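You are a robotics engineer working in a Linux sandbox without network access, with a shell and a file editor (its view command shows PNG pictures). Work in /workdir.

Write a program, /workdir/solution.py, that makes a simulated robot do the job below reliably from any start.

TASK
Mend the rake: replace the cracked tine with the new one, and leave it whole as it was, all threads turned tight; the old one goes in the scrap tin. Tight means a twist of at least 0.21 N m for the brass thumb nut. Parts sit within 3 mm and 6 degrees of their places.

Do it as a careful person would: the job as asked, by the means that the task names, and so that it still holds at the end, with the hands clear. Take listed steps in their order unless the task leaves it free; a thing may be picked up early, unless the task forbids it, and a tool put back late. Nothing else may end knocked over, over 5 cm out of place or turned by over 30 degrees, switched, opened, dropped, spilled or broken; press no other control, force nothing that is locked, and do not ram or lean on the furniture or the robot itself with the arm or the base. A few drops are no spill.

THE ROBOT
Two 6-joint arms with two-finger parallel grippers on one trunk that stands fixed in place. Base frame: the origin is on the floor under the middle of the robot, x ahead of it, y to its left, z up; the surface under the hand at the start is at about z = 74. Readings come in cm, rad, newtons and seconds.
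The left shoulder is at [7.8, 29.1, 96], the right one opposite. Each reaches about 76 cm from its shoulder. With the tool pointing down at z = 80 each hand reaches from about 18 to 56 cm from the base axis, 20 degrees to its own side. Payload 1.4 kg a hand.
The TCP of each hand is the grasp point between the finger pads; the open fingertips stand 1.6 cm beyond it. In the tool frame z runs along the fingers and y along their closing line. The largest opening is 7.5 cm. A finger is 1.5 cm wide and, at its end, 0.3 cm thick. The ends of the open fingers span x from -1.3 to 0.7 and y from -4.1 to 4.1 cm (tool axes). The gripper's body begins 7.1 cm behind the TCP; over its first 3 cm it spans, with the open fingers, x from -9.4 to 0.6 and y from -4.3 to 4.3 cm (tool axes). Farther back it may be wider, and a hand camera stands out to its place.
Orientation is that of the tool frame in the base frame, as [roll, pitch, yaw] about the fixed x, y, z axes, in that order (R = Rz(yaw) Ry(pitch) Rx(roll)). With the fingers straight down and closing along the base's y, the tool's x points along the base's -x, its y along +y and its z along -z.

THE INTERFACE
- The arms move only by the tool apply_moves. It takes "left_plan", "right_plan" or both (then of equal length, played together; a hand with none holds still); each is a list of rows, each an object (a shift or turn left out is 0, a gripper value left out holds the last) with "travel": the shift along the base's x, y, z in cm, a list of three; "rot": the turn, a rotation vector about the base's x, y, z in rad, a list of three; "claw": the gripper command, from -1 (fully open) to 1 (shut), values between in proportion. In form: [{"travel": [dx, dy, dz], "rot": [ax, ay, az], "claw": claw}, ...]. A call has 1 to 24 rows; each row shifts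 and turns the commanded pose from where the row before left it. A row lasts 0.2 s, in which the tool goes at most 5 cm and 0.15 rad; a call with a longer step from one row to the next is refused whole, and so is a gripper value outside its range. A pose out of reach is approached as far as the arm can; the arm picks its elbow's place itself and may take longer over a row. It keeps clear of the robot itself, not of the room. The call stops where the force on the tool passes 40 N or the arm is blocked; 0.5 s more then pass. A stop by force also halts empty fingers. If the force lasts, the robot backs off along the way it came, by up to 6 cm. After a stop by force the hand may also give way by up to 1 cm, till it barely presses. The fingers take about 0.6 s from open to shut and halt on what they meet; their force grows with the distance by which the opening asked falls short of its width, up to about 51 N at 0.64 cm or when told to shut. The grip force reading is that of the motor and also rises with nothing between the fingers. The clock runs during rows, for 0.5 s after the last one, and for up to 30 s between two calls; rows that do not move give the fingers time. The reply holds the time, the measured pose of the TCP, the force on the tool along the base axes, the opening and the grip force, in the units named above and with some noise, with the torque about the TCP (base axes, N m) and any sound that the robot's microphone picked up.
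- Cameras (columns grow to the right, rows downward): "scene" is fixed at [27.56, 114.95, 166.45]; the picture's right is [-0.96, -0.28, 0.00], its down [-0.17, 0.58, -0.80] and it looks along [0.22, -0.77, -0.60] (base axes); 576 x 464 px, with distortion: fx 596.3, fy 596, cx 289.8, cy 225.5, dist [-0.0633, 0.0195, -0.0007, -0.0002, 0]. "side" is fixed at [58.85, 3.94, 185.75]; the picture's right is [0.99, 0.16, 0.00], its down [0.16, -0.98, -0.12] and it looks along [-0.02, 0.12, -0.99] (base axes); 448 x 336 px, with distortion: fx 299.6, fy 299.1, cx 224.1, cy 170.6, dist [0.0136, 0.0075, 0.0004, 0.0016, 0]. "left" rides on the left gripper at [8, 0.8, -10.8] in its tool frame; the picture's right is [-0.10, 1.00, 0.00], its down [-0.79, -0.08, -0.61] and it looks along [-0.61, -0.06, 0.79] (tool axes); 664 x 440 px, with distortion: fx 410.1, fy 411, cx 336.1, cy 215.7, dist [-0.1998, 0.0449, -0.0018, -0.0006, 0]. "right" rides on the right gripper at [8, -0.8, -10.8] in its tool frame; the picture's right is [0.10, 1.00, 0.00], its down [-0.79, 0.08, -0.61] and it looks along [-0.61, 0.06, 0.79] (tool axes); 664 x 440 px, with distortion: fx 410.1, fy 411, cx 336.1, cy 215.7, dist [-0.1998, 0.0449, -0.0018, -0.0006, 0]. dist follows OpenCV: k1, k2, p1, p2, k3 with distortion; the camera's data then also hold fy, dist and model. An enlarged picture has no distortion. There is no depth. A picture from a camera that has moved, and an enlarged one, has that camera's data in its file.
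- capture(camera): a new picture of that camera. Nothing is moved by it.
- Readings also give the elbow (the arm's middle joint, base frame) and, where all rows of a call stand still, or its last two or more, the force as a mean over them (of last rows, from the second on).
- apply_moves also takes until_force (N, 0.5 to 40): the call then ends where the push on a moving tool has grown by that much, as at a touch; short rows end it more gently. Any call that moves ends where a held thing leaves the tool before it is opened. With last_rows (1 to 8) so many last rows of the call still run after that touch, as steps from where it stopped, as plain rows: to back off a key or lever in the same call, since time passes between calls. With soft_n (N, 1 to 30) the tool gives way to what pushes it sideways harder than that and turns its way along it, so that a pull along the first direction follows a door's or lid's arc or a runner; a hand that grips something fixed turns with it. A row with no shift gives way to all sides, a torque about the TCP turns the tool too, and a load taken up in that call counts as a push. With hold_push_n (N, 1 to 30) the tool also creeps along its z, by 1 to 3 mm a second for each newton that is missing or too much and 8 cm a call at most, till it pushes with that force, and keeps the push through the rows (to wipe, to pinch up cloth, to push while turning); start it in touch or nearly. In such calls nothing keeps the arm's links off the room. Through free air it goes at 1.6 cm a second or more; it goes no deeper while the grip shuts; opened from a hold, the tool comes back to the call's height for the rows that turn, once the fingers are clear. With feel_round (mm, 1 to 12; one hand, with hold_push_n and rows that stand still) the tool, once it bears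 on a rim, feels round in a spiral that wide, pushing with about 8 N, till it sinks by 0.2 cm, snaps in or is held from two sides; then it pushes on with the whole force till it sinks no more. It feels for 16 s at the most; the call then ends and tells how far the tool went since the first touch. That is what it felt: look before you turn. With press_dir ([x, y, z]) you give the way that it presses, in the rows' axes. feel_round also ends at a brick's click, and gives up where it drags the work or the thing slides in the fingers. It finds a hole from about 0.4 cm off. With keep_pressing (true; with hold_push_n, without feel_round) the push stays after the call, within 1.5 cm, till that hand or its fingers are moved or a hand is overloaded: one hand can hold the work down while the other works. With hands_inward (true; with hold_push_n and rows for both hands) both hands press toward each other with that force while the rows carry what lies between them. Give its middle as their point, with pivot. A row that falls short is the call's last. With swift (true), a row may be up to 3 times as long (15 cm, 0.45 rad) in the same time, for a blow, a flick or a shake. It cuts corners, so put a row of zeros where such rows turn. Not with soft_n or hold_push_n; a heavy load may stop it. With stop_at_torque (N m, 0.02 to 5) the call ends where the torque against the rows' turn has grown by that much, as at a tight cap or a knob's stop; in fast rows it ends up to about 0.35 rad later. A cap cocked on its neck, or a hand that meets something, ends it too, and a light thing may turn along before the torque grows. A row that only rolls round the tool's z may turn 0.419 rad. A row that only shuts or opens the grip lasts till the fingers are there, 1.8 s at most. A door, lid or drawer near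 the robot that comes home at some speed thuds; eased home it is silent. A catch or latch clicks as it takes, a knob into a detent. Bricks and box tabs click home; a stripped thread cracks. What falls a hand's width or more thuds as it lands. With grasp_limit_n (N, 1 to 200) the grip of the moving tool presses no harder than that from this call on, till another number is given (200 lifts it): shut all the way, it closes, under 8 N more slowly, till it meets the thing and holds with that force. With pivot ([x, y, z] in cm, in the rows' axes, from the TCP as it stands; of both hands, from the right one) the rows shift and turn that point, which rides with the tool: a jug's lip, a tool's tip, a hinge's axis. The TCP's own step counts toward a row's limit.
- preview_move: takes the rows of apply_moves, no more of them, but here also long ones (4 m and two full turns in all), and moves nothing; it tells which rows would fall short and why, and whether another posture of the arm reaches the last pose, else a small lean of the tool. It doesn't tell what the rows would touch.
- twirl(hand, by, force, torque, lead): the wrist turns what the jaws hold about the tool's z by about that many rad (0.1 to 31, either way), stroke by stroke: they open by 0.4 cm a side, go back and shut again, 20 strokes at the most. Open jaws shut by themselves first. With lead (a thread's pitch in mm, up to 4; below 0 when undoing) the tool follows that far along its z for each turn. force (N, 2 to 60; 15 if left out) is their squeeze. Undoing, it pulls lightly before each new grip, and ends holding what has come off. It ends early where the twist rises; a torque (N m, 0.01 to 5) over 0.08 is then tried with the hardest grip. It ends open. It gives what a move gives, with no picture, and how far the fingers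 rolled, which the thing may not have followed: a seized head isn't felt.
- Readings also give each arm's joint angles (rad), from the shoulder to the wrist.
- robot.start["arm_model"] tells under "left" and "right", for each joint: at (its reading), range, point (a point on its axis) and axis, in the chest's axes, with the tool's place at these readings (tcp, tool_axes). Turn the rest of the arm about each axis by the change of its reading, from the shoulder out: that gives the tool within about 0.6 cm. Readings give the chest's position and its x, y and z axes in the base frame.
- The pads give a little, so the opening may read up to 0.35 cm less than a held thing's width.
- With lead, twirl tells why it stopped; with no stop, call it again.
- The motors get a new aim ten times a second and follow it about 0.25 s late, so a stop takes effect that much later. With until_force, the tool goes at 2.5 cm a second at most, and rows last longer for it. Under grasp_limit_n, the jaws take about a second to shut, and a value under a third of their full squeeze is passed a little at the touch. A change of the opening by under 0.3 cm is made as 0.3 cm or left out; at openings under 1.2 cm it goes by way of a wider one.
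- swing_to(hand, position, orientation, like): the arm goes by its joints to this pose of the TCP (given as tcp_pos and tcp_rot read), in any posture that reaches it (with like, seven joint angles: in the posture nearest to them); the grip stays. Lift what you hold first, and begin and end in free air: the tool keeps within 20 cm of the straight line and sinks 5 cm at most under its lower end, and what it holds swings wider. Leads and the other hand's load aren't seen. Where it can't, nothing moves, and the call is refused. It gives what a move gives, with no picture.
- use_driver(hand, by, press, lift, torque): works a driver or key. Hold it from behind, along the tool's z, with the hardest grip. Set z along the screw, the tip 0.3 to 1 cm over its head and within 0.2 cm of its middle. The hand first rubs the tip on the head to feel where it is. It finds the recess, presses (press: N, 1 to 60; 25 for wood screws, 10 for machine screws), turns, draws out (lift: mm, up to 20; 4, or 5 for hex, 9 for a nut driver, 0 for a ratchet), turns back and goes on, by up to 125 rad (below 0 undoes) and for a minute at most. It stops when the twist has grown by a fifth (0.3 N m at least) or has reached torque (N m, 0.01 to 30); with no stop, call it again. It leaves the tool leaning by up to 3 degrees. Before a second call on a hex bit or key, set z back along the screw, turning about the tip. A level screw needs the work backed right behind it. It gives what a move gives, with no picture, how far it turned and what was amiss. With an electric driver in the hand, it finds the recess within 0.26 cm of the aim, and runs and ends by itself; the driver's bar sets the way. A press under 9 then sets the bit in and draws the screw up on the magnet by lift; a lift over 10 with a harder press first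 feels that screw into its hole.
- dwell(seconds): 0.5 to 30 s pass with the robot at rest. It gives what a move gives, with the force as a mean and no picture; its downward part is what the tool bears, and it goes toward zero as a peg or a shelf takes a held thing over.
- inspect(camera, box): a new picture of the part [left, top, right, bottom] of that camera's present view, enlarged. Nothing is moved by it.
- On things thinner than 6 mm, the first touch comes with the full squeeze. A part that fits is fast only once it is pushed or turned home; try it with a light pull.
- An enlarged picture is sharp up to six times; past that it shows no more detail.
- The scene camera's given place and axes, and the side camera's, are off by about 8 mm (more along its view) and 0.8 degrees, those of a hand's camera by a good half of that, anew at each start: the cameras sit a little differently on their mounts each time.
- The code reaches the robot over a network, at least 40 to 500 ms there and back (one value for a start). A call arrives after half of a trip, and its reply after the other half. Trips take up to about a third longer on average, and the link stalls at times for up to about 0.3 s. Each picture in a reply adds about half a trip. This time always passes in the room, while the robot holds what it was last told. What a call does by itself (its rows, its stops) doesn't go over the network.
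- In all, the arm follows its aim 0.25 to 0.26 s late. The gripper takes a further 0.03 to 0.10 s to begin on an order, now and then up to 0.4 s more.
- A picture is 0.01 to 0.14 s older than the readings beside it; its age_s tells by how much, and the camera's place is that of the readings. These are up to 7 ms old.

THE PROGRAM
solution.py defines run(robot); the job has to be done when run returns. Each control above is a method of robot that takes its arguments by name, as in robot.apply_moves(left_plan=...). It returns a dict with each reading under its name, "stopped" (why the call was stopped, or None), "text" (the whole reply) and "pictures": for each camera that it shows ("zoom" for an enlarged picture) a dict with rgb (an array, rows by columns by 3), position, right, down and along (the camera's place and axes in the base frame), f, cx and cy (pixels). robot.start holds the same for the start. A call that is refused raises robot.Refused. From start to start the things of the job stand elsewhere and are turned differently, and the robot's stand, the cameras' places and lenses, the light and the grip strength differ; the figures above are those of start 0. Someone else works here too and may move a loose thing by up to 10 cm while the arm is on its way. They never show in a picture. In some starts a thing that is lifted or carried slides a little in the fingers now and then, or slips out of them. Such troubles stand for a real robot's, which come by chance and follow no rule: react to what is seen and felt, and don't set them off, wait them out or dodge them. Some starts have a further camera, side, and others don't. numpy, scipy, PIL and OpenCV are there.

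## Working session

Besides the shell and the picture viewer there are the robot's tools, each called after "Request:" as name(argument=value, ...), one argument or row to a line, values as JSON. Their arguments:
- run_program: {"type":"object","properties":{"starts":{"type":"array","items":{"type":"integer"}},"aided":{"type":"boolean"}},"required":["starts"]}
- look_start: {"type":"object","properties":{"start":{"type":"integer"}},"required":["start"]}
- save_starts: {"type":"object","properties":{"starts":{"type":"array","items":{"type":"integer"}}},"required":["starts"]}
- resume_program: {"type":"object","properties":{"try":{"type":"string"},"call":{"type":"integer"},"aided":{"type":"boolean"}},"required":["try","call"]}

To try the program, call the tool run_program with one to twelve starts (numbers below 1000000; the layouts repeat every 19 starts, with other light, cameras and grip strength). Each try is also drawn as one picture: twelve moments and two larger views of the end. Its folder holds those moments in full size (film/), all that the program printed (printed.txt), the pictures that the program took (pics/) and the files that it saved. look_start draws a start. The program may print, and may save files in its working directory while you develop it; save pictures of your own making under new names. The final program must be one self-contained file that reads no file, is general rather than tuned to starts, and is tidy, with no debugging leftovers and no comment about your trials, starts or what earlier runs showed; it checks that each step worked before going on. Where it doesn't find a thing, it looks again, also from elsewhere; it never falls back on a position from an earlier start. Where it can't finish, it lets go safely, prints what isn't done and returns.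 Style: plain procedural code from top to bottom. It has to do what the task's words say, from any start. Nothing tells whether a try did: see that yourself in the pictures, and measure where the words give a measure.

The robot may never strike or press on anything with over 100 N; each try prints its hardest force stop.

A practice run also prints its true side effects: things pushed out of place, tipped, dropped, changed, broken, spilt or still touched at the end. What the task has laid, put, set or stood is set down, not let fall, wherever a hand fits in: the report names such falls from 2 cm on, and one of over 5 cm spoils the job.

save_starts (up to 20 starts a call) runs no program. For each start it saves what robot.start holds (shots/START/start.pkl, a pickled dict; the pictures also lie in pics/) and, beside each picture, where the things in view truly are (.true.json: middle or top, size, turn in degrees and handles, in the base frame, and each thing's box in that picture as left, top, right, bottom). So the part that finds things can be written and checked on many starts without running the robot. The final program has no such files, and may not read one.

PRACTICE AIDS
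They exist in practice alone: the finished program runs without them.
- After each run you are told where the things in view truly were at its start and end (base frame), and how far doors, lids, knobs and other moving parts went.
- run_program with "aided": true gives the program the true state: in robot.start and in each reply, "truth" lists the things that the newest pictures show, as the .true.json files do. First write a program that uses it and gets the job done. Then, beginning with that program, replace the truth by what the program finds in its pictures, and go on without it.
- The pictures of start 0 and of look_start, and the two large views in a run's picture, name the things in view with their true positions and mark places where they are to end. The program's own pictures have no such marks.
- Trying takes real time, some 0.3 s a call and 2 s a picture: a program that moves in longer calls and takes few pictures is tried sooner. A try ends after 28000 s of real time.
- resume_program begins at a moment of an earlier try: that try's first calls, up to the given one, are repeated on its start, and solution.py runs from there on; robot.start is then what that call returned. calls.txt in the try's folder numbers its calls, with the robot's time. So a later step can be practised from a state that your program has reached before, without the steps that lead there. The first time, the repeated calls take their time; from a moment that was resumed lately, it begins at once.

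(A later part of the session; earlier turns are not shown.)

```bash
cd /workdir && cat src/d_look.py
```

```text
# ---------------------------------------------------------------- looking

def camera_pose(pic):
    T = frame(pic["position"])
    T[:3, :3] = Rotation.from_matrix(np.transpose([pic["right"], pic["down"], pic["along"]])).as_matrix()
    return T


def picture(hand, points=None, margin=0.0):
    """A view through the hand's camera, enlarged round the points if some are given."""
    lens = dict(S["lens"][hand], T=tool(hand) @ S["camera"][hand])
    size, zoom = np.array(lens["rgb"].shape[1::-1]), 1
    if points is not None:
        pixels = project(lens, points)
        border = margin * lens["f"][0] / np.linalg.norm(points.mean(0) - lens["T"][:3, 3])
        zoom = min(5, *size / (np.ptp(pixels, axis=0) + 2 * border))
    if zoom < 1.25:
        pic = call("capture", camera=hand)["pictures"][hand]
    else:
        half = size / zoom / 2
        middle = np.clip((pixels.min(0) + pixels.max(0)) / 2, half, size - half)
        part = np.r_[middle - half, middle + half].astype(int).tolist()
        pic = call("inspect", camera=hand, box=part)["pictures"]["zoom"]
    return make_view(pic, offset(camera_pose(pic) @ inv(S["mount"][hand]), S["error"][hand]) @ S["camera"][hand])


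def own_body(hand, view, but=None):
    """The parts of the hand, and its load, that stand in its camera's view."""
    T, thing = view["T"] @ inv(S["camera"][hand]), held(hand)
    load = [(thing["model"], T @ thing["grip"])] if thing and thing is not but else []
    return [(fingers(round(opening(hand), 1), 0.1) + [PALM], T)] + load


def calibrate(hand):
    """Finds where the camera really sits on the hand, from the outline of the open fingers."""
    model = fingers(opening(hand))
    view = picture(hand, carry(tool(hand), [(x, y, z) for x, z in ((0.6, 1.6), (-2, -1)) for y in (-4.5, 4.5)]), 1.0)
    view["T"] = S["mount"][hand]
    found = fit(view, model + [PALM], np.eye(4), [], [0.4] * 3 + [0.005] * 3, view["T"][:3, 3], 1.2)
    S["camera"][hand] = inv(found["T"]) @ view["T"]
    return found["share"] > 0.6


def rake_model():
    parts = [placed(t["model"], inv(S["rake"]) @ t["T"]) for t in S["things"] if t["place"] == "rake"]
    return sum(parts, HEAD)


def locate(hand, doubt=0.25):
    """Corrects the hand's pose by what its camera shows of the rake."""
    view = picture(hand)
    seen_from = view["T"] @ inv(S["camera"][hand])
    loose = [(t["model"], t["T"]) for t in S["things"] if t["place"] == "loose"]
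    for doubt in (doubt, 2.5 * doubt):
        found = fit(view, rake_model(), S["rake"], own_body(hand, view) + loose, [doubt] * 3 + [doubt / 15] * 3,
                    seen_from[:3, 3], 2.2 * doubt)
        if found["share"] > 0.55 and found["count"] > 35:
            correction = S["rake"] @ inv(found["T"])
            S["error"][hand] = difference(as_read(hand, seen_from), correction @ seen_from)
            return dict(view, T=correction @ view["T"])
    return None


def look_at(point, hands, far=False):
    """Brings one of the hands' cameras over the point and gives that hand."""
    angles = [(yaw, lean) for yaw in range(-90, 91, 15) for lean in (0, 10, 20, 30, 40)]
    poses = [grasp_pose(point, yaw, lean, (-6.2, 0, 21) if far else (-2.4, 0, 13)) for yaw, lean in angles]
    costs = [abs(yaw) / 60 + abs(lean - 10) / 20 for yaw, lean in angles]
    hand, n = choose(hands, costs, [[T] for T in poses], 7.5, room=1.4)
    travel(hand, poses[n])
    if not held(hand) and opening(hand) < 7:
        play(hand, [claw(7.5)])
    return hand


def nearer_first(point):
    return HANDS if point[1] > 0 else HANDS[::-1]


def overviews(near):
    """Views of the bench: first from where the cameras are, then from one place after another."""
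    yield picture(S["busy"])
    for camera in S["fixed cameras"]:
        pic = call("capture", camera=camera)["pictures"][camera]
        yield make_view(pic, camera_pose(pic))
    points = [np.array([x, y, BENCH]) for x in (32, 44, 56) for y in (-28, -10, 10, 28)]
    for point in sorted(points, key=lambda point: np.linalg.norm(point - near)):
        try:
            hand = look_at(point, nearer_first(point), far=True)
        except Trouble:
            continue
        yield picture(hand)


def coloured(view, colour):
    """Where the picture has that colour, judged against the colour of the bench."""
    tone = cv2.GaussianBlur(view["tones"], (0, 0), 0.8)
    pixels = project(view, np.mgrid[25:62, -40:40, BENCH:BENCH + 1].reshape(3, -1).T).astype(int)
    wood = tone[tuple(pixels[in_picture(view, pixels)].T[::-1])]
    wood = wood[wood[:, 1] + wood[:, 2] > 0.25]
    light, red, yellow = (tone - np.median(wood if len(wood) > 20 else tone.reshape(-1, 3), 0)).transpose(2, 0, 1)
    return {"orange": (red > 0.3) & (yellow > 0.1) & (light > -0.45), "brass": (yellow > 0.4) & (red < 0.3),
            "red": (red > 0.35) & (yellow < 0.1), "green": red < -0.45,
            "grey": (red < -0.13) & (yellow < -0.25) & (light > -0.35)}[colour].astype(np.uint8)


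def blobs(view, kind, known=()):
    """Patches on the bench that have the colour and about the size of that kind of thing."""
    mask = coloured(view, kind["colour"])
    for solids, T in known:
        mask[cv2.dilate(silhouette(view, solids, T), np.ones((7, 7))) > 0] = 0
    mask = cv2.morphologyEx(cv2.morphologyEx(mask, cv2.MORPH_OPEN, np.ones((2, 2))), cv2.MORPH_CLOSE, np.ones((3, 3)))
    count, labels, stats, centres = cv2.connectedComponentsWithStats(mask)
    found = []
    for n in np.flatnonzero(stats[:, 4] > 8)[1:]:
        spot = on_level(view, centres[n], BENCH + kind["middle"][2])
        area = stats[n, 4] * (np.linalg.norm(spot - view["T"][:3, 3]) / view["f"][0]) ** 2
        if 19 < spot[0] < 70 and abs(spot[1]) < 55 and kind["area"][0] < area < kind["area"][1]:
            found.append(dict(mask=labels == n, centre=centres[n], spot=spot, area=area))
    return sorted(found, key=lambda blob: -blob["area"])


def lookalikes(thing):
    return [(t["model"], t["T"]) for t in S["things"]
            if t is not thing and t["colour"] == thing["colour"] and t["place"] in ("rake", "loose")]


def resting_poses(view, thing, blob):
    """Poses in which the thing could rest and fill the patch, the likeliest first."""
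    ranked = []
    for tilt, height in thing["rests"]:
        for heading in range(0, 360, 10) if tilt % 180 else [0] if thing["round"] else range(-90, 90, 5):
            R = spin(heading) @ tip(tilt)
            middle = carry(R, thing["middle"])
            level = BENCH + height + middle[2] - carry(R, corners(thing["model"]))[:, 2].min()
            T = frame(on_level(view, blob["centre"], level) - middle) @ R
            mask = silhouette(view, thing["model"], T) > 0
            ranked.append(((mask & blob["mask"]).sum() / (mask | blob["mask"]).sum(), T))
    return [T for overlap, T in sorted(ranked, key=lambda r: -r[0])[:4] if overlap > 0.25]


def measure(hand, thing, guesses, slack, spread, axes=np.eye(3)):
    """The thing's pose near one of the guesses, from a close-up; None if it isn't there."""
    view = picture(hand, np.vstack([carry(T, corners(thing["model"])) for T in guesses]), 0.6 + spread)
    others, turn = own_body(hand, view, thing) + bodies(thing), np.kron(np.eye(2), axes)
    prior = turn @ np.diag(1 / np.square(slack)) @ turn.T
    fits = [fit(view, thing["model"], T, others, prior, carry(T, thing["middle"]), spread) for T in guesses]
    best = max(fits, key=lambda found: found["share"])
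    return best["T"] if best["share"] > 0.55 and best["count"] > 25 else None


def recognise(hand, thing):
    """Looks for the thing among the patches of its colour that the hand's camera shows."""
    view = picture(hand)
    patches = blobs(view, thing, lookalikes(thing) + own_body(hand, view))
    for blob in patches[:4]:
        guesses = resting_poses(view, thing, blob)
        T = measure(hand, thing, guesses, [1.5, 1.5, 0.7, 0.05, 0.05, 0.15], 1.0) if guesses else None
        if T is not None:
            thing.update(place="loose", T=T)
            return True
    return False


def likely_spots(thing):
    near = S["rake"][:3, 3]
    if thing["T"] is not None:
        near = np.r_[carry(thing["T"], thing["middle"])[:2], BENCH + thing["middle"][2]]
        yield near
    for view in overviews(near):
        yield from (blob["spot"] for blob in blobs(view, thing, lookalikes(thing))[:4])


def find(thing, hands=None):
    """Finds a loose thing, where it was last seen or else anywhere on the bench."""
    looked = []
    for spot in likely_spots(thing):
        if all(np.linalg.norm(spot - other) > 3 for other in looked):
            looked.append(spot)
            try:
                hand = look_at(spot, hands or nearer_first(spot), far=not thing["round"])
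            except Trouble:
                continue
            locate(hand, 0.5)
            if recognise(hand, thing):
                return
    raise Trouble("the %s is nowhere to be seen" % thing["name"])


def look_again(hand, thing):
    """Measures a loose thing anew from close by."""
    T = measure(hand, thing, [thing["T"]], [0.6, 0.6, 0.4, 0.03, 0.03, 0.06], 0.9)
    if T is None:
        thing["place"] = "lost"
        raise Trouble("the %s is not where it was" % thing["name"])
    thing["T"] = T


def look_at_load(hand):
    """Measures how the thing lies in the fingers now."""
    thing, T = held(hand), tool(hand)
    for doubt in (1, 3):
        slack = [0.3 * doubt, 0.12, 0.3 * doubt, 0.025, 0.08 * doubt, 0.025]
        found = measure(hand, thing, [T @ thing["grip"]], slack, 0.6 * doubt, T[:3, :3])
        if found is not None:
            thing["grip"] = inv(tool(hand)) @ found
            return True
    return False


def free_spot(hand, thing, wanted):
    """A pose for the thing on a bare stretch of the bench, near the wanted place."""
    size = 2 * np.abs(corners(thing["model"])).max(0)[:2] + 4.6
    for away in ((0, 0), (-7, 0), (0, 12), (-7, 12), (0, -12), (-7, -12)):
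        centre = np.array([wanted[0] + away[0], wanted[1] + away[1] * SIDE[hand], BENCH])
        look_at(centre, [hand], far=True)
        view = locate(hand, 0.5) or picture(hand)
        cells = centre + np.mgrid[-14:14:0.2, -26:26:0.2, 0:1].transpose(1, 2, 3, 0)[:, :, 0]
        pixels, patch = project(view, cells), np.ones((5, 5))
        tone = cv2.medianBlur(sample(view, "tones", 0.8, pixels), 5)
        rough = cv2.blur((cv2.dilate(tone, patch) - cv2.erode(tone, patch)).max(2), (5, 5))
        view["hidden"] = sum(silhouette(view, *body) for body in bodies() + own_body(hand, view))
        rough[~in_picture(view, pixels) | (sample(view, "hidden", 0.8, pixels) > 0.3) | (cells[..., 0] < 24)] = 1
        worst = cv2.dilate(rough, np.ones((size / 0.2).astype(int)), borderValue=1)
        cost = np.linalg.norm(cells - wanted, axis=2) + 100 * np.maximum(0, worst - 0.2)
        best = np.unravel_index(cost.argmin(), cost.shape)
        dbg('free spot', cells[best], worst[best]); save_map(rough, worst)  #DBG
        if worst[best] < 0.3:
            return frame(cells[best])
    raise Trouble("there is no room on the bench for the %s" % thing["name"])


# ---------------------------------------------------------------- finding the rake

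WHOLE_RAKE = sum([placed(NUT["model"], frame((0, y, NUT_SEAT))) for y in STUDS]
                 + [placed(TINE["model"], frame((0, y, TINE_SEAT))) for y in HOLES],
                 HEAD + placed(BAR["model"], frame(BAR_SEAT * UP)))


def rake_guesses(view):
    """Poses of the rake that pairs of brass nuts, with the green head between them, suggest."""
    nuts = [on_level(view, blob["centre"], BENCH + NUT_SEAT + 1.1) for blob in blobs(view, NUT)[:12]]
    green, ranked = coloured(view, "green"), []
    for a, b in combinations(sorted(nuts, key=lambda p: p[1]), 2):
        T = frame(np.r_[(a + b)[:2] / 2, BENCH]) @ spin(np.degrees(np.arctan2(a[0] - b[0], b[1] - a[1])))
        if abs(np.linalg.norm(a - b) - 20) < 4:
            ranked.append((green[silhouette(view, HEAD[:2], T) > 0].mean(), T))
    return [T for share, T in sorted(ranked, key=lambda r: -r[0]) if share > 0.05]


def sight_rake(hand, guess):
    """The tool's pose in the rake's axes, seen from that hand's side of it; None if the rake isn't there."""
    for x, y, z, yaw in ((-16, 21, 19, -40), (-12, 16, 22, -30), (-19, 12, 17, -20)):
        travel(hand, grasp_pose(carry(guess, (x, y * SIDE[hand], z)), yaw * SIDE[hand], 10))
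        if not calibrate(hand):
            continue
        view = picture(hand)
        for T in rake_guesses(view)[:2]:
            found = fit(view, WHOLE_RAKE, T, own_body(hand, view), [2, 2, 2, 0.07, 0.07, 0.07], T[:3, 3], 1.5)
            if found["share"] > 0.55:
                return inv(found["T"]) @ tool(hand), reading(hand)
    return None


def find_rake():
    """Places the rake where both hands' views of it agree best with their readings."""
    for view in overviews((45, 0, BENCH)):
        for guess in rake_guesses(view)[:1]:
            sights = [sight_rake(hand, guess) for hand in HANDS]
            if all(sights):
                seen, read = np.array(sights)[:, :, :3, 3].transpose(1, 0, 2)
                R = spin(np.angle(complex(*(read[0] - read[1])[:2]) / complex(*(seen[0] - seen[1])[:2]), deg=True))
                S["rake"] = frame(np.r_[(read - carry(R, seen)).mean(0)[:2], BENCH]) @ R
                for hand, (in_rake, T) in zip(HANDS, sights):
                    S["error"][hand] = difference(T, S["rake"] @ in_rake)
                dbg('rake', S['rake'][:3, 3], np.degrees(turn_of(S['rake'])), [np.r_[e[:3], np.degrees(e[3:])] for e in S['error'].values()])  #DBG
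                return
    raise Trouble("the rake is nowhere to be seen")


def orange_tines(hands):
    """For each hole of the head, whether a sound, orange tine stands in it."""
    hand = look_at(carry(S["rake"], (0, 0, 5)), hands)
    view = locate(hand, 0.5) or picture(hand)
    view["orange"] = coloured(view, "orange")
    shafts = carry(S["rake"], [[(0, y, z) for z in np.linspace(5, 8.5, 12)] for y in HOLES])
    return sample(view, "orange", 0.8, project(view, shafts)).mean(1) > 0.4
```

```bash
cd /workdir && cat src/e_job.py src/z_dev.py
```

```text
# ---------------------------------------------------------------- taking and placing

def reach_for(hand, thing, way, back):
    """Brings the open fingers round the thing. way is the tool's pose in its axes, back where the tool comes from."""
    play(hand, [claw(thing["open"])])
    travel(hand, frame(back) @ thing["T"] @ way)
    locate(hand, 0.4)
    look_again(hand, thing)
    goal = thing["T"] @ way
    home_in(hand, frame(back) @ goal, within=0.15, tries=5)
    shift(hand, -back, 0.7)
    home_in(hand, goal)
    show(hand, 'reached', thing['name'], miss(hand, goal, np.zeros(3)), off_truth(thing))  #DBG


def check_grip(hand, thing):
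    if abs(opening(hand) - thing["width"]) > 0.4:
        thing["place"] = "lost"
        play(hand, [claw(thing["open"])])
        raise Trouble("the fingers missed the %s" % thing["name"])


def lift(hand, height):
    """Raises the tool straight up, in steps that make good what the load pulls it aside."""
    goal = raised(tool(hand), height)
    for _ in range(int(height) + 6):
        x = difference(tool(hand), goal)
        if x[2] < 0.25:
            return
        steer(hand, np.r_[0.8 * x[:2], min(1.0, x[2] + 0.15), 0.5 * x[3:]])
        show(hand, '  lift', x[:3], np.degrees(x[3:]), off_truth(held(hand)))  #DBG
    raise Trouble("the %s does not come up" % held(hand)["name"])


def take(thing, ways, hands, height, goals=(), along_fingers=False):
    """Picks the thing up by that height, in the cheapest of the ways that also lets it be brought to the goals."""
    backs = [-4.5 * (thing["T"] @ way)[:3, 2] if along_fingers else 3 * UP for cost, way in ways]
    options = [[T @ way for T in (thing["T"], frame(back) @ thing["T"], raised(thing["T"], height), *goals)]
               for (cost, way), back in zip(ways, backs)]
    hand, n = choose(hands, [cost for cost, way in ways], options, thing["open"], thing, 0.45)
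    dbg('take', thing['name'], hand, angles(options[n][0]))  #DBG
    reach_for(hand, thing, ways[n][1], backs[n])
    play(hand, [claw(thing["shut"])], grasp_limit_n=200)
    check_grip(hand, thing)
    thing.update(place=hand, grip=inv(tool(hand)) @ thing["T"])
    thing["grip"][1, 3] -= carry(thing["grip"], thing["middle"])[1]
    lift(hand, height)


def let_go(hand, place, back):
    thing = held(hand)
    relax(hand)
    thing.update(place=place, T=tool(hand) @ thing["grip"])
    show(hand, 'letting go', off_truth(thing))  #DBG
    play(hand, [claw(thing["open"])])
    shift(hand, back)
    look_again(hand, thing)
    show(hand, 'let go', off_truth(thing))  #DBG


def best_heading(hand, T, *asides):
    """The pose T for the hand's round load, turned about the upright as suits the hand best."""
    thing = held(hand)
    turned = [T @ spin(angle) for angle in range(0, 360, 10)]
    options = [[frame(aside) @ A @ inv(thing["grip"]) for aside in (np.zeros(3), *asides)] for A in turned]
    costs = [np.linalg.norm(turn_of(poses[0] @ inv(tool(hand)))) for poses in options]
    return turned[choose([hand], costs, options, thing["open"], thing, 0.8)[1]]


def put_down(hand, T):
    thing = held(hand)
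    if thing["round"]:
        T = best_heading(hand, T, 3 * UP)
    travel(hand, raised(T, 3) @ inv(thing["grip"]))
    look_at_load(hand)
    lower(hand, T @ inv(thing["grip"]), carry(thing["grip"], thing["middle"]))
    let_go(hand, "loose", 3.5 * UP)


def in_front(by):
    return -by * S["rake"][:3, 0]


def line_up(hand, T, height, front, angle=0.02):
    """Brings the load to that height over its pose T on the rake, by way of a place in front of it."""
    thing = held(hand)
    travel(hand, frame(in_front(front) + height * UP) @ T @ inv(thing["grip"]))
    for aside in (in_front(front), np.zeros(3)):
        if not locate(hand, 0.4) and aside.any():
            raise Trouble("the hand's camera does not make out the rake")
        if not look_at_load(hand):
            raise Trouble("the hand's camera does not make out the %s" % thing["name"])
        show(hand, 'line up', off_truth(thing))  #DBG
        home_in(hand, frame(aside + height * UP) @ T @ inv(thing["grip"]), thing["grip"][:3, 3], angle=angle)
        if aside.any():
            shift(hand, -aside)
    show(hand, 'lined up', miss(hand, raised(T, height) @ inv(thing['grip']), thing['grip'][:3, 3]), off_truth(thing))  #DBG


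def sink_in(hand, T):
    """Lowers the load to its pose T, stirring it where it catches; tells whether it got there."""
    thing = held(hand)
    goal, foot = T @ inv(thing["grip"]), thing["grip"][:3, 3]
    for radius in (0.25, 0.4, 0.55, None):
        left = lower(hand, goal, foot)
        show(hand, 'sunk', left, miss(hand, goal, foot), off_truth(thing))  #DBG
        if left < 0.4 or radius is None:
            return left < 0.4
        ring = [frame((radius * np.cos(a), radius * np.sin(a), 0)) for a in np.linspace(0, 2 * np.pi, 19)]
        play(hand, rows_along([np.eye(4), *ring, np.eye(4)]) + STILL)


def off_seat(thing):
    """How far the thing's middle is from its place on the rake: sideways and upward."""
    way = carry(thing["T"], thing["middle"]) - carry(thing["seat"], thing["middle"])
    return np.linalg.norm(way[:2]), way[2]


# ---------------------------------------------------------------- the nuts

def nut_way(yaw, lean):
    return grasp_pose((0, 0, 1.2), yaw, lean, (-0.2, 0, 1.1))


def sweep(hand, nut, way):
    """The longest run of headings through which the hand, holding it that way, can turn the nut on its stud."""
    yaws = np.arange(-140, 141, 7)
    poses = np.array([nut["seat"] @ spin(yaw) @ way for yaw in yaws])
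    margins, points = np.minimum(solve(hand, poses)[1], solve(hand, raised(poses, 3))[1]), obstacles(nut)
    good = {yaw: margin > 0.1 and clearance(hand_model(nut["open"]), [raised(T, 0.3)], points, BENCH) > 0.3
            for yaw, T, margin in zip(yaws, poses, margins)}
    run = max((list(run) for fine, run in groupby(yaws, good.get) if fine), key=len, default=[])
    spare = max(0, len(run) - 17) // 2
    return run[spare:len(run) - spare]


def plan_strokes(nut):
    """The hand, its lean and its headings for turning the nut."""
    plans = [(hand, lean, sweep(hand, nut, nut_way(0, lean))) for hand in HANDS for lean in (20, 25, 30)]
    hand, lean, yaws = max(plans, key=lambda plan: len(plan[2]) - plan[1] / 4)
    dbg('strokes', hand, lean, yaws[0], yaws[-1])  #DBG
    if len(yaws) < 6:
        raise Trouble("no hand can turn the %s" % nut["name"])
    return hand, lean, yaws


def stroke_rows(hand, nut, way, yaws):
    return rows_along(as_read(hand, [nut["T"] @ spin(yaw) @ way for yaw in yaws]))


def comes_up(hand):
    """Pulls lightly on what the fingers hold and tells whether it is free."""
    before, pull = reading(hand)[2, 3], (2.4 - lead(hand)[2]) * UP
    play(hand, rows_along([np.eye(4), frame(pull)], 0.7) + STILL)
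    rise = reading(hand)[2, 3] - before
    dbg('     pull', rise)  #DBG
    if rise < 0.55:
        shift(hand, -pull)
    return rise >= 0.55


def gauge_nut(hand, nut):
    """Measures how high the nut stands on its stud."""
    locate(hand)
    T = measure(hand, nut, [nut["T"]], [0.06, 0.06, 0.4, 0.02, 0.02, 0.02], 0.5)
    if T is None:
        nut["place"] = "lost"
        raise Trouble("the %s is not on its stud" % nut["name"])
    nut["T"] = raised(nut["seat"], max(0, T[2, 3] - nut["seat"][2, 3]))
    dbg('   gauge', T[:3, 3] - nut['seat'][:3, 3], off_truth(nut))  #DBG


def unscrew(nut):
    hand, lean, yaws = plan_strokes(nut)
    way = nut_way(0, lean)
    nut["T"] = raised(nut["seat"], off_seat(nut)[1])
    reach_for(hand, nut, nut_way(yaws[0], lean), 3 * UP)
    for n in range(60):
        if n % 4 == 0:
            gauge_nut(hand, nut)
        home_in(hand, nut["T"] @ spin(yaws[0]) @ way, within=0.15, angle=0.05, tries=3)
        grip = inv(tool(hand)) @ nut["T"]
        play(hand, [claw(nut["shut"])] + stroke_rows(hand, nut, way, yaws), grasp_limit_n=200)
        check_grip(hand, nut)
        show(hand, ' stroke %d' % n, off_truth(nut))  #DBG
        if off_seat(nut)[1] > 0.4 and comes_up(hand):
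            nut.update(place=hand, grip=grip)
            lift(hand, max(0.5, BENCH + STUD_TOP + 1.2 - (tool(hand) @ grip)[2, 3]))
            return
        play(hand, [claw(nut["open"])] + stroke_rows(hand, nut, way, yaws[::-1]) + STILL)
    raise Trouble("the %s does not come off" % nut["name"])


def take_nut_off(nut):
    if nut["place"] == "rake":
        hand = plan_strokes(nut)[0]
        nut["spot"] = free_spot(hand, nut, nut["seat"][:3, 3] + in_front(9) - NUT_SEAT * UP)
        unscrew(nut)
    if nut["place"] in HANDS:
        put_down(nut["place"], nut["spot"])


def start_thread(hand, nut):
    """Sets the held nut on its stud and turns it till a pull shows that the thread has taken."""
    way = inv(nut["grip"])
    way = spin(np.degrees(np.arctan2(way[0, 1], way[1, 1]))) @ way
    nut["grip"], yaws = inv(way), sweep(hand, nut, way)[::-1]
    T = raised(nut["seat"], STUD_TOP - NUT_SEAT - 0.3)
    line_up(hand, T @ spin(yaws[0]), 1.1, 3)
    left = lower(hand, T @ spin(yaws[0]) @ inv(nut["grip"]), nut["grip"][:3, 3])
    show(hand, 'on stud', left, off_truth(nut))  #DBG
    nut["T"] = T
    play(hand, stroke_rows(hand, nut, inv(nut["grip"]), yaws) + STILL)
    show(hand, 'turned', off_truth(nut))  #DBG
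    if comes_up(hand):
        raise Trouble("the thread of the %s has not taken" % nut["name"])
    let_go(hand, "rake", 3 * UP)


def screw_down(nut):
    hand, lean, yaws = plan_strokes(nut)
    way, yaws = nut_way(0, lean), yaws[::-1]
    nut["T"] = raised(nut["seat"], off_seat(nut)[1])
    reach_for(hand, nut, nut_way(yaws[0], lean), 3 * UP)
    for n in range(60):
        if n % 3 == 0:
            gauge_nut(hand, nut)
        start = nut["T"] @ spin(yaws[0]) @ way
        home_in(hand, start, within=0.15, angle=0.05, tries=3)
        ahead = lead(hand)
        play(hand, [claw(nut["shut"])], grasp_limit_n=200)
        check_grip(hand, nut)
        stopped = play(hand, stroke_rows(hand, nut, way, yaws), stop_at_torque=0.28)["stopped"]
        show(hand, ' stroke %d' % n, off_truth(nut))  #DBG
        if stopped:
            play(hand, [claw(nut["open"])])
            shift(hand, 3 * UP)
            return
        play(hand, [claw(nut["open"])] + stroke_rows(hand, nut, way, yaws[::-1]) + STILL)
    raise Trouble("the %s does not get tight" % nut["name"])


def put_nut_on(nut):
    if nut["place"] == "loose":
        hand, lean, yaws = plan_strokes(nut)
        take(nut, [(abs(yaw) / 90, nut_way(yaw, lean)) for yaw in range(-180, 180, 10)], [hand], 2.5)
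    if nut["place"] in HANDS:
        start_thread(nut["place"], nut)
    screw_down(nut)


# ---------------------------------------------------------------- the keeper bar

def take_bar(bar, goal, height):
    ways = [(abs(lean - 25) / 10, grasp_pose(bar["middle"], yaw, lean, (0, 0, 1.25)))
            for yaw in (-90, 90) for lean in range(10, 50, 5)]
    take(bar, ways, HANDS, height, [goal, raised(goal, 3), raised(bar["seat"], 7.5)])


def take_bar_off(bar):
    if bar["place"] == "rake":
        bar["spot"] = free_spot("left", bar, carry(S["rake"], (-14, 10, 0)))
        take_bar(bar, bar["spot"], 7.3 - off_seat(bar)[1])
    if bar["place"] in HANDS:
        put_down(bar["place"], bar["spot"])


def put_bar_on(bar):
    if bar["place"] == "loose":
        take_bar(bar, bar["seat"], 3)
    hand = bar["place"]
    line_up(hand, bar["seat"], 7.2, 5, 0.008)
    sink_in(hand, bar["seat"])
    let_go(hand, "rake", 7 * UP)
    if off_seat(bar)[1] > 0.3:
        raise Trouble("the keeper bar is not down on its seat")


# ---------------------------------------------------------------- the tines

def take_tine(tine):
    ways = [(abs(lean - 45) / 10, grasp_pose((0, 0, 4.8), yaw, lean, (-0.3, 0, 0.6)))
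            for yaw in range(0, 360, 10) for lean in (30, 37, 45, 52, 60)]
    take(tine, ways, HANDS[::-1], 2.3, along_fingers=True)


def lay_in_tin(hand, tin):
    """Lays the held tine on the floor of the tin, as flat as the hand can reach it."""
    tine, poses, costs = held(hand), [], []
    for heading in (-20, 0, 20, 160, 180, 200):
        for tilt in (88, 78, 68, 58, 45, 30):
            for angle in range(0, 360, 20):
                R = spin(heading) @ tip(tilt) @ spin(angle)
                points = carry(R, corners(tine["model"]))
                poses.append(frame(np.r_[-carry(R, (0, 0, 4))[:2], 0.4 - points[:, 2].min()]) @ R)
                costs.append((90 - tilt) / 10)
    options = [[raised(tin["T"] @ T, height) @ inv(tine["grip"]) for height in (0, 5)] for T in poses]
    n = choose([hand], costs, options, tine["open"], tine, 1.0)[1]
    dbg('lay', costs[n], angles(options[n][0]))  #DBG
    travel(hand, options[n][1])
    look_again(hand, tin)
    look_at_load(hand)
    goal = tin["T"] @ poses[n] @ inv(tine["grip"])
    home_in(hand, raised(goal, 4.5), within=0.25, angle=0.05, tries=4)
    lower(hand, goal, carry(tine["grip"], tine["middle"]))
    relax(hand)
    tine.update(place="loose", T=tool(hand) @ tine["grip"])
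    show(hand, 'laying', off_truth(tine))  #DBG
    play(hand, [claw(tine["open"])] + STILL)
    shift(hand, 6 * UP)


def scrap(tine, tin):
    if tine["place"] not in HANDS:
        take_tine(tine)
    lay_in_tin(tine["place"], tin)
    find(tine)
    if (np.abs(carry(inv(tin["T"]) @ tine["T"], tine["middle"])) > (7, 4, 3)).any():
        raise Trouble("the cracked tine is not in the tin")


def set_tine(tine):
    if tine["place"] == "loose":
        take_tine(tine)
    hand = tine["place"]
    T = best_heading(hand, tine["seat"], 2 * UP, 2 * UP + in_front(4.5))
    line_up(hand, T, 2.0, 4.5)
    if not sink_in(hand, T):
        raise Trouble("the tine does not go into its hole")
    let_go(hand, "rake", -4.5 * tool(hand)[:3, 2])


# ---------------------------------------------------------------- the job

def survey():
    S["rake"], S["things"] = None, []
    find_rake()
    S["bar"] = add_thing("keeper bar", BAR, 0, BAR_SEAT)
    S["nuts"] = [add_thing(name, NUT, y, NUT_SEAT) for name, y in zip(("right nut", "left nut"), STUDS)]
    tines = [add_thing("tine", TINE, y, TINE_SEAT) for y in HOLES]
    cracked = np.flatnonzero(~orange_tines(HANDS[::-1]))
    if len(cracked) != 1:
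        raise Trouble("it is not clear which tine is cracked")
    S["cracked tine"] = tines[cracked[0]]
    S["cracked tine"].update(CRACKED_TINE, name="cracked tine")
    S["new tine"] = add_thing("new tine", TINE, HOLES[cracked[0]], TINE_SEAT, "lost")
    S["tin"] = add_thing("scrap tin", TIN, place="lost")
    find(S["new tine"])
    find(S["tin"])
    dbg('surveyed', [(t['name'], off_truth(t)) for t in S['things'][-2:]])  #DBG


def back_off():
    hand = S["busy"]
    shift(hand, 4 * UP)


def attempt(step):
    for _ in range(4):
        try:
            for thing in S["things"]:
                if thing["place"] == "lost":
                    find(thing)
            step()
            return True
        except Trouble as trouble:
            S["trouble"] = trouble
            dbg('TROUBLE', trouble); on_trouble()  #DBG
            back_off()
    return False


def begin(robot):
    start = robot.start
    S.update(robot=robot, now=start, rake=None, things=[], busy="right", aim={}, error={}, arm={}, mount={},
             camera={}, lens={})
    S["fixed cameras"] = [camera for camera in start["pictures"] if camera not in HANDS]
    for hand in HANDS:
        pic = start["pictures"][hand]
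        S["aim"][hand], S["error"][hand], S["arm"][hand] = reading(hand), np.zeros(6), arm_of(start, hand)
        S["mount"][hand] = S["camera"][hand] = inv(reading(hand)) @ camera_pose(pic)
        S["lens"][hand] = make_view(pic, np.eye(4))


def run(robot):
    steps = [("find the rake, the new tine and the tin", survey),
             ("take the right nut off", lambda: take_nut_off(S["nuts"][0])),
             ("take the left nut off", lambda: take_nut_off(S["nuts"][1])),
             ("take the keeper bar off", lambda: take_bar_off(S["bar"])),
             ("put the cracked tine in the tin", lambda: scrap(S["cracked tine"], S["tin"])),
             ("set the new tine in", lambda: set_tine(S["new tine"])),
             ("put the keeper bar back", lambda: put_bar_on(S["bar"])),
             ("screw the left nut tight", lambda: put_nut_on(S["nuts"][1])),
             ("screw the right nut tight", lambda: put_nut_on(S["nuts"][0]))]
    begin(robot)
    for n, (what, step) in enumerate(steps):
        if skip_step(n, what): continue  #DBG
        if not attempt(step):
            print("Not done (%s): %s." % (S["trouble"], "; ".join(what for what, step in steps[n:])))
            break
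    for hand in HANDS:
        park(hand)


# ---- development aids
import pickle, os, sys, time
np.set_printoptions(precision=2, suppress=True, linewidth=250)
LOG = open('log.txt', 'w')
def fmt(a):
    if isinstance(a, (float, np.floating)): return '%.2f' % a
    if isinstance(a, (list, tuple)): return '(' + ' '.join(fmt(x) for x in a) + ')'
    if isinstance(a, np.ndarray): return '[' + ' '.join('%.2f' % x for x in a.ravel()) + ']'
    return str(a)
def dbg(*a):
    print(' '.join(fmt(x) for x in a), file=LOG); LOG.flush()
CNT = [0]
def overlay(tag, view, found=None):
    CNT[0] += 1
    img = view['rgb'][..., ::-1].copy()
    if found is not None and 'rim' in found:
        u = project(view, carry(found['T'], found['rim']['at']))
        for p, m in zip(u, found['met']):
            cv2.circle(img, (int(p[0]*16), int(p[1]*16)), 12, (255,255,0) if m else (255,0,255), -1, cv2.LINE_AA, 4)
    cv2.imwrite('n%03d_%s.jpg' % (CNT[0], tag.replace(' ','_')), img)
    if found is not None:
        dbg('      [%d %s] share %.2f n %d x' % (CNT[0], tag, found['share'], found['count']), found['x'][:3], np.degrees(found['x'][3:]))
_fit = fit
SHOTS = []
def fit(view, solids, T0, *a, **k):
    found = _fit(view, solids, T0, *a, **k)
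    f = sys._getframe(1)
    while f.f_code.co_name in ('measure', '<listcomp>'): f = f.f_back
    overlay(f.f_code.co_name, view, found)
    if DEV.get('shots'):
        pickle.dump(dict(tag=f.f_code.co_name, solids=solids, T0=T0, args=a, T=found['T'], truth=S.get('truth'), view={k: view[k] for k in ('T','f','c','dist','rgb')}), open('s%03d.pkl' % CNT[0], 'wb'))
    return found
def save_map(rough, worst):
    CNT[0] += 1
    cv2.imwrite('n%03d_map.jpg' % CNT[0], np.vstack([cv2.applyColorMap(np.clip(m[::-1, ::-1]*600,0,255).astype(np.uint8), cv2.COLORMAP_JET) for m in (rough, worst)]))
def angles(T):
    return T[:3, 3], 'yaw', np.degrees(np.arctan2(-T[0, 1], T[1, 1])), 'lean', np.degrees(np.arccos(-T[2, 2]))
TRUE = {'right nut': ('brass thumb nut', .85), 'left nut': ('brass thumb nut', .85), 'new tine': ('tine', 4), 'tine': ('tine', 4), 'cracked tine': ('cracked tine', 4), 'keeper bar': ('keeper bar', .4), 'scrap tin': ('scrap tin', 1.5)}
def off_truth(thing):
    if not thing or not S.get('truth'): return ''
    name, z = TRUE[thing['name']]
    T = tool(thing['place']) @ thing['grip'] if thing['place'] in HANDS else thing['T']
    c = carry(T, (0, 0, z))
    ts = [t for t in S['truth'] if t['name'] == name]
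    if not ts: return 'unseen'
    t = min(ts, key=lambda t: np.linalg.norm(np.array(t['centre']) - c))
    if S.get('true rake') is not None and S['rake'] is not None:
        c = carry(S['true rake'] @ inv(S['rake']), c)
    return '{true %s yaw %s tilt %s err %s tilt %.0f age %d}' % (t['centre'], t['yaw'], t['tilt'], fmt(c - t['centre']), np.degrees(np.arccos(min(1, T[2, 2]))), S['calls'] - S['truth at'])
_call = call
def call(name, **k):
    r = _call(name, **k)
    S['calls'] = S.get('calls', 0) + 1
    if r.get('truth') and r.get('pictures'): S['truth'], S['truth at'] = r['truth'], S['calls']
    extra = [l for l in r['text'].split('\n') if 'left_tcp_pos' in r and not l.startswith(('left_','right_','chest','time_s','left joints','right joints', 'stops so far'))]
    if extra or r['stopped']: dbg('   call', S['calls'], name, r['stopped'], [e for e in extra if e != r['stopped']])
    return r
def show(hand, tag='', *more):
    r = S['now']
    if DEV.get('peek') and S.get('truth') and not tag.startswith('  '):
        pass
    dbg(tag, 'c%d t%.0f' % (S.get('calls',0), r['time_s']), tool(hand)[:3,3], 'lead', lead(hand)[:3], 'F', r[hand+'_contact_force'], 'Tz', r[hand+'_torque'][2], 'w', opening(hand), '%.0fN' % r[hand+'_finger_force'], *more)
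def keep():
    dbg('KEEP at call', S.get('calls', 0), 'cpu %.0f' % time.process_time())
    pickle.dump({k: v for k, v in S.items() if k not in ('robot', 'trouble')}, open('state%d.pkl' % S.get('calls', 0), 'wb'))
def on_trouble():
    keep()
_begin = begin
def begin(robot):
    if DEV.get('resume'):
        S.update(pickle.load(open('/workdir/runs/%s/state%d.pkl' % DEV['resume'], 'rb')))
        S['robot'] = robot
        for t in S['things']:
            kind = {'right nut': NUT, 'left nut': NUT, 'new tine': TINE, 'tine': TINE, 'cracked tine': CRACKED_TINE, 'keeper bar': BAR, 'scrap tin': TIN}[t['name']]
            t.update(kind)
        return
    _begin(robot)
    S['calls'] = 0
    if robot.start.get('truth'):
        S['truth'], S['truth at'] = robot.start['truth'], 0
        S['true rake'] = frame((49.5, [t for t in S['truth'] if t['name'] == 'keeper bar'][0]['centre'][1], 74))
def skip_step(n, what):
    if n < S.get('step', 0) or n >= DEV.get('until', 99):
        if n == DEV.get('until', 99): S['step'] = n; keep()
        return True
    S['step'] = n
    dbg('=====', what); keep()
    return False
```

```bash
cd /workdir; ls; ls runs | tail -20; cat dbg.py | head -60; cat t7.py | head -60
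```

```text
__pycache__
bundle.py
dbg.py
dev.py
exp.py
geo1.py
geo2.py
geo3.py
handP.pkl
kerr.pkl
kfit.py
kin.py
lib.py
lib0.py
mk.sh
mont.py
mot.py
old
pics
runs
shots
solution.py
src
start0
t1.py
t2.py
t3.py
t4.py
t5.py
t6.py
t7.py
t8.py
v
vis.py
002_start2
003_start0
004_start8
005_start0
005_start11
005_start14
005_start3
005_start5
005_start9
006_start0
007_start0
008_start0
009_start0
010_start0
011_start0
012_start0
013_start0
014_start0
016_start1
017_start1
from lib import *
import pickle
np.set_printoptions(precision=3,suppress=True,linewidth=200)
def picT(pic):
    T=np.eye(4); A=np.array([pic['right'],pic['down'],pic['along']]).T
    T[:3,:3]=Rotation.from_matrix(A).as_matrix(); T[:3,3]=pic['position']; return T
def toolT(r,h):
    T=np.eye(4); T[:3,:3]=Rotation.from_euler('xyz',r[h+'_tcp_rot']).as_matrix(); T[:3,3]=r[h+'_tcp_pos']; return T
def draw(view,res,img=None,k=1):
    if img is None: img=cv2.resize(view['rgb'][...,::-1].copy(),None,fx=k,fy=k,interpolation=cv2.INTER_CUBIC)
    if 'rim' not in res: return img
    u=(project(view,carry(res['T'],res['rim']['at']))+0.5)*k-0.5
    for p,m in zip(u,res['met']):
        cv2.circle(img,(int(p[0]*16),int(p[1]*16)),12,(255,255,0) if m else (255,0,255),-1,cv2.LINE_AA,4)
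    return img
def grid(ims,out,cols=3,scale=1):
    h=max(i.shape[0] for i in ims); w=max(i.shape[1] for i in ims)
    M=np.zeros((h*((len(ims)+cols-1)//cols),w*cols,3),np.uint8)
    for k,i in enumerate(ims): M[(k//cols)*h:(k//cols)*h+i.shape[0],(k%cols)*w:(k%cols)*w+i.shape[1]]=i
    if scale!=1: M=cv2.resize(M,None,fx=scale,fy=scale,interpolation=cv2.INTER_AREA)
    cv2.imwrite(out,M)
from lib import *
import pickle,time
np.set_printoptions(precision=2,suppress=True,linewidth=200)
class R: Refused=KeyError
for s in (0,9,11):
    r=R(); r.start=pickle.load(open(f'shots/{s}/start.pkl','rb')); begin(r)
    y={0:5,9:-5,11:10}[s]
    S['rake']=frame((49.5,y,74))
    bar=add_thing('bar',BAR,0,BAR_SEAT); nuts=[add_thing('n',NUT,y,NUT_SEAT) for y in STUDS]; tines=[add_thing('t',TINE,y,TINE_SEAT) for y in HOLES]
    t=time.time()
    for h in HANDS: print(solve(h,[reading(h),rest_pose(h)]+[grasp_pose(carry(S['rake'],(x,y*SIDE[h],z)),yaw*SIDE[h],10) for x, y, z, yaw in ((-16, 21, 19, -40), (-12, 16, 22, -30), (-19, 12, 17, -20))])[1])
    for n in nuts:
        for h in HANDS:
            print(h,[(l,[int(a) for a in (lambda w:w[:1]+w[-1:])(sweep(h,n,nut_way(0,l)))]) for l in (15,20,25,30)])
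    print(time.time()-t, len(obstacles()))
for s in range(39):
    r=R(); r.start=pickle.load(open(f'shots/{s}/start.pkl','rb')); out=[]
    for c,pic in r.start['pictures'].items():
        v=make_view(pic,camera_pose(pic)); g=rake_guesses(v)
        out.append((c,[(T[:2,3].round(0).tolist(),int(np.degrees(turn_of(T)[2]))) for T in g[:2]]))
    print(s,out)
```

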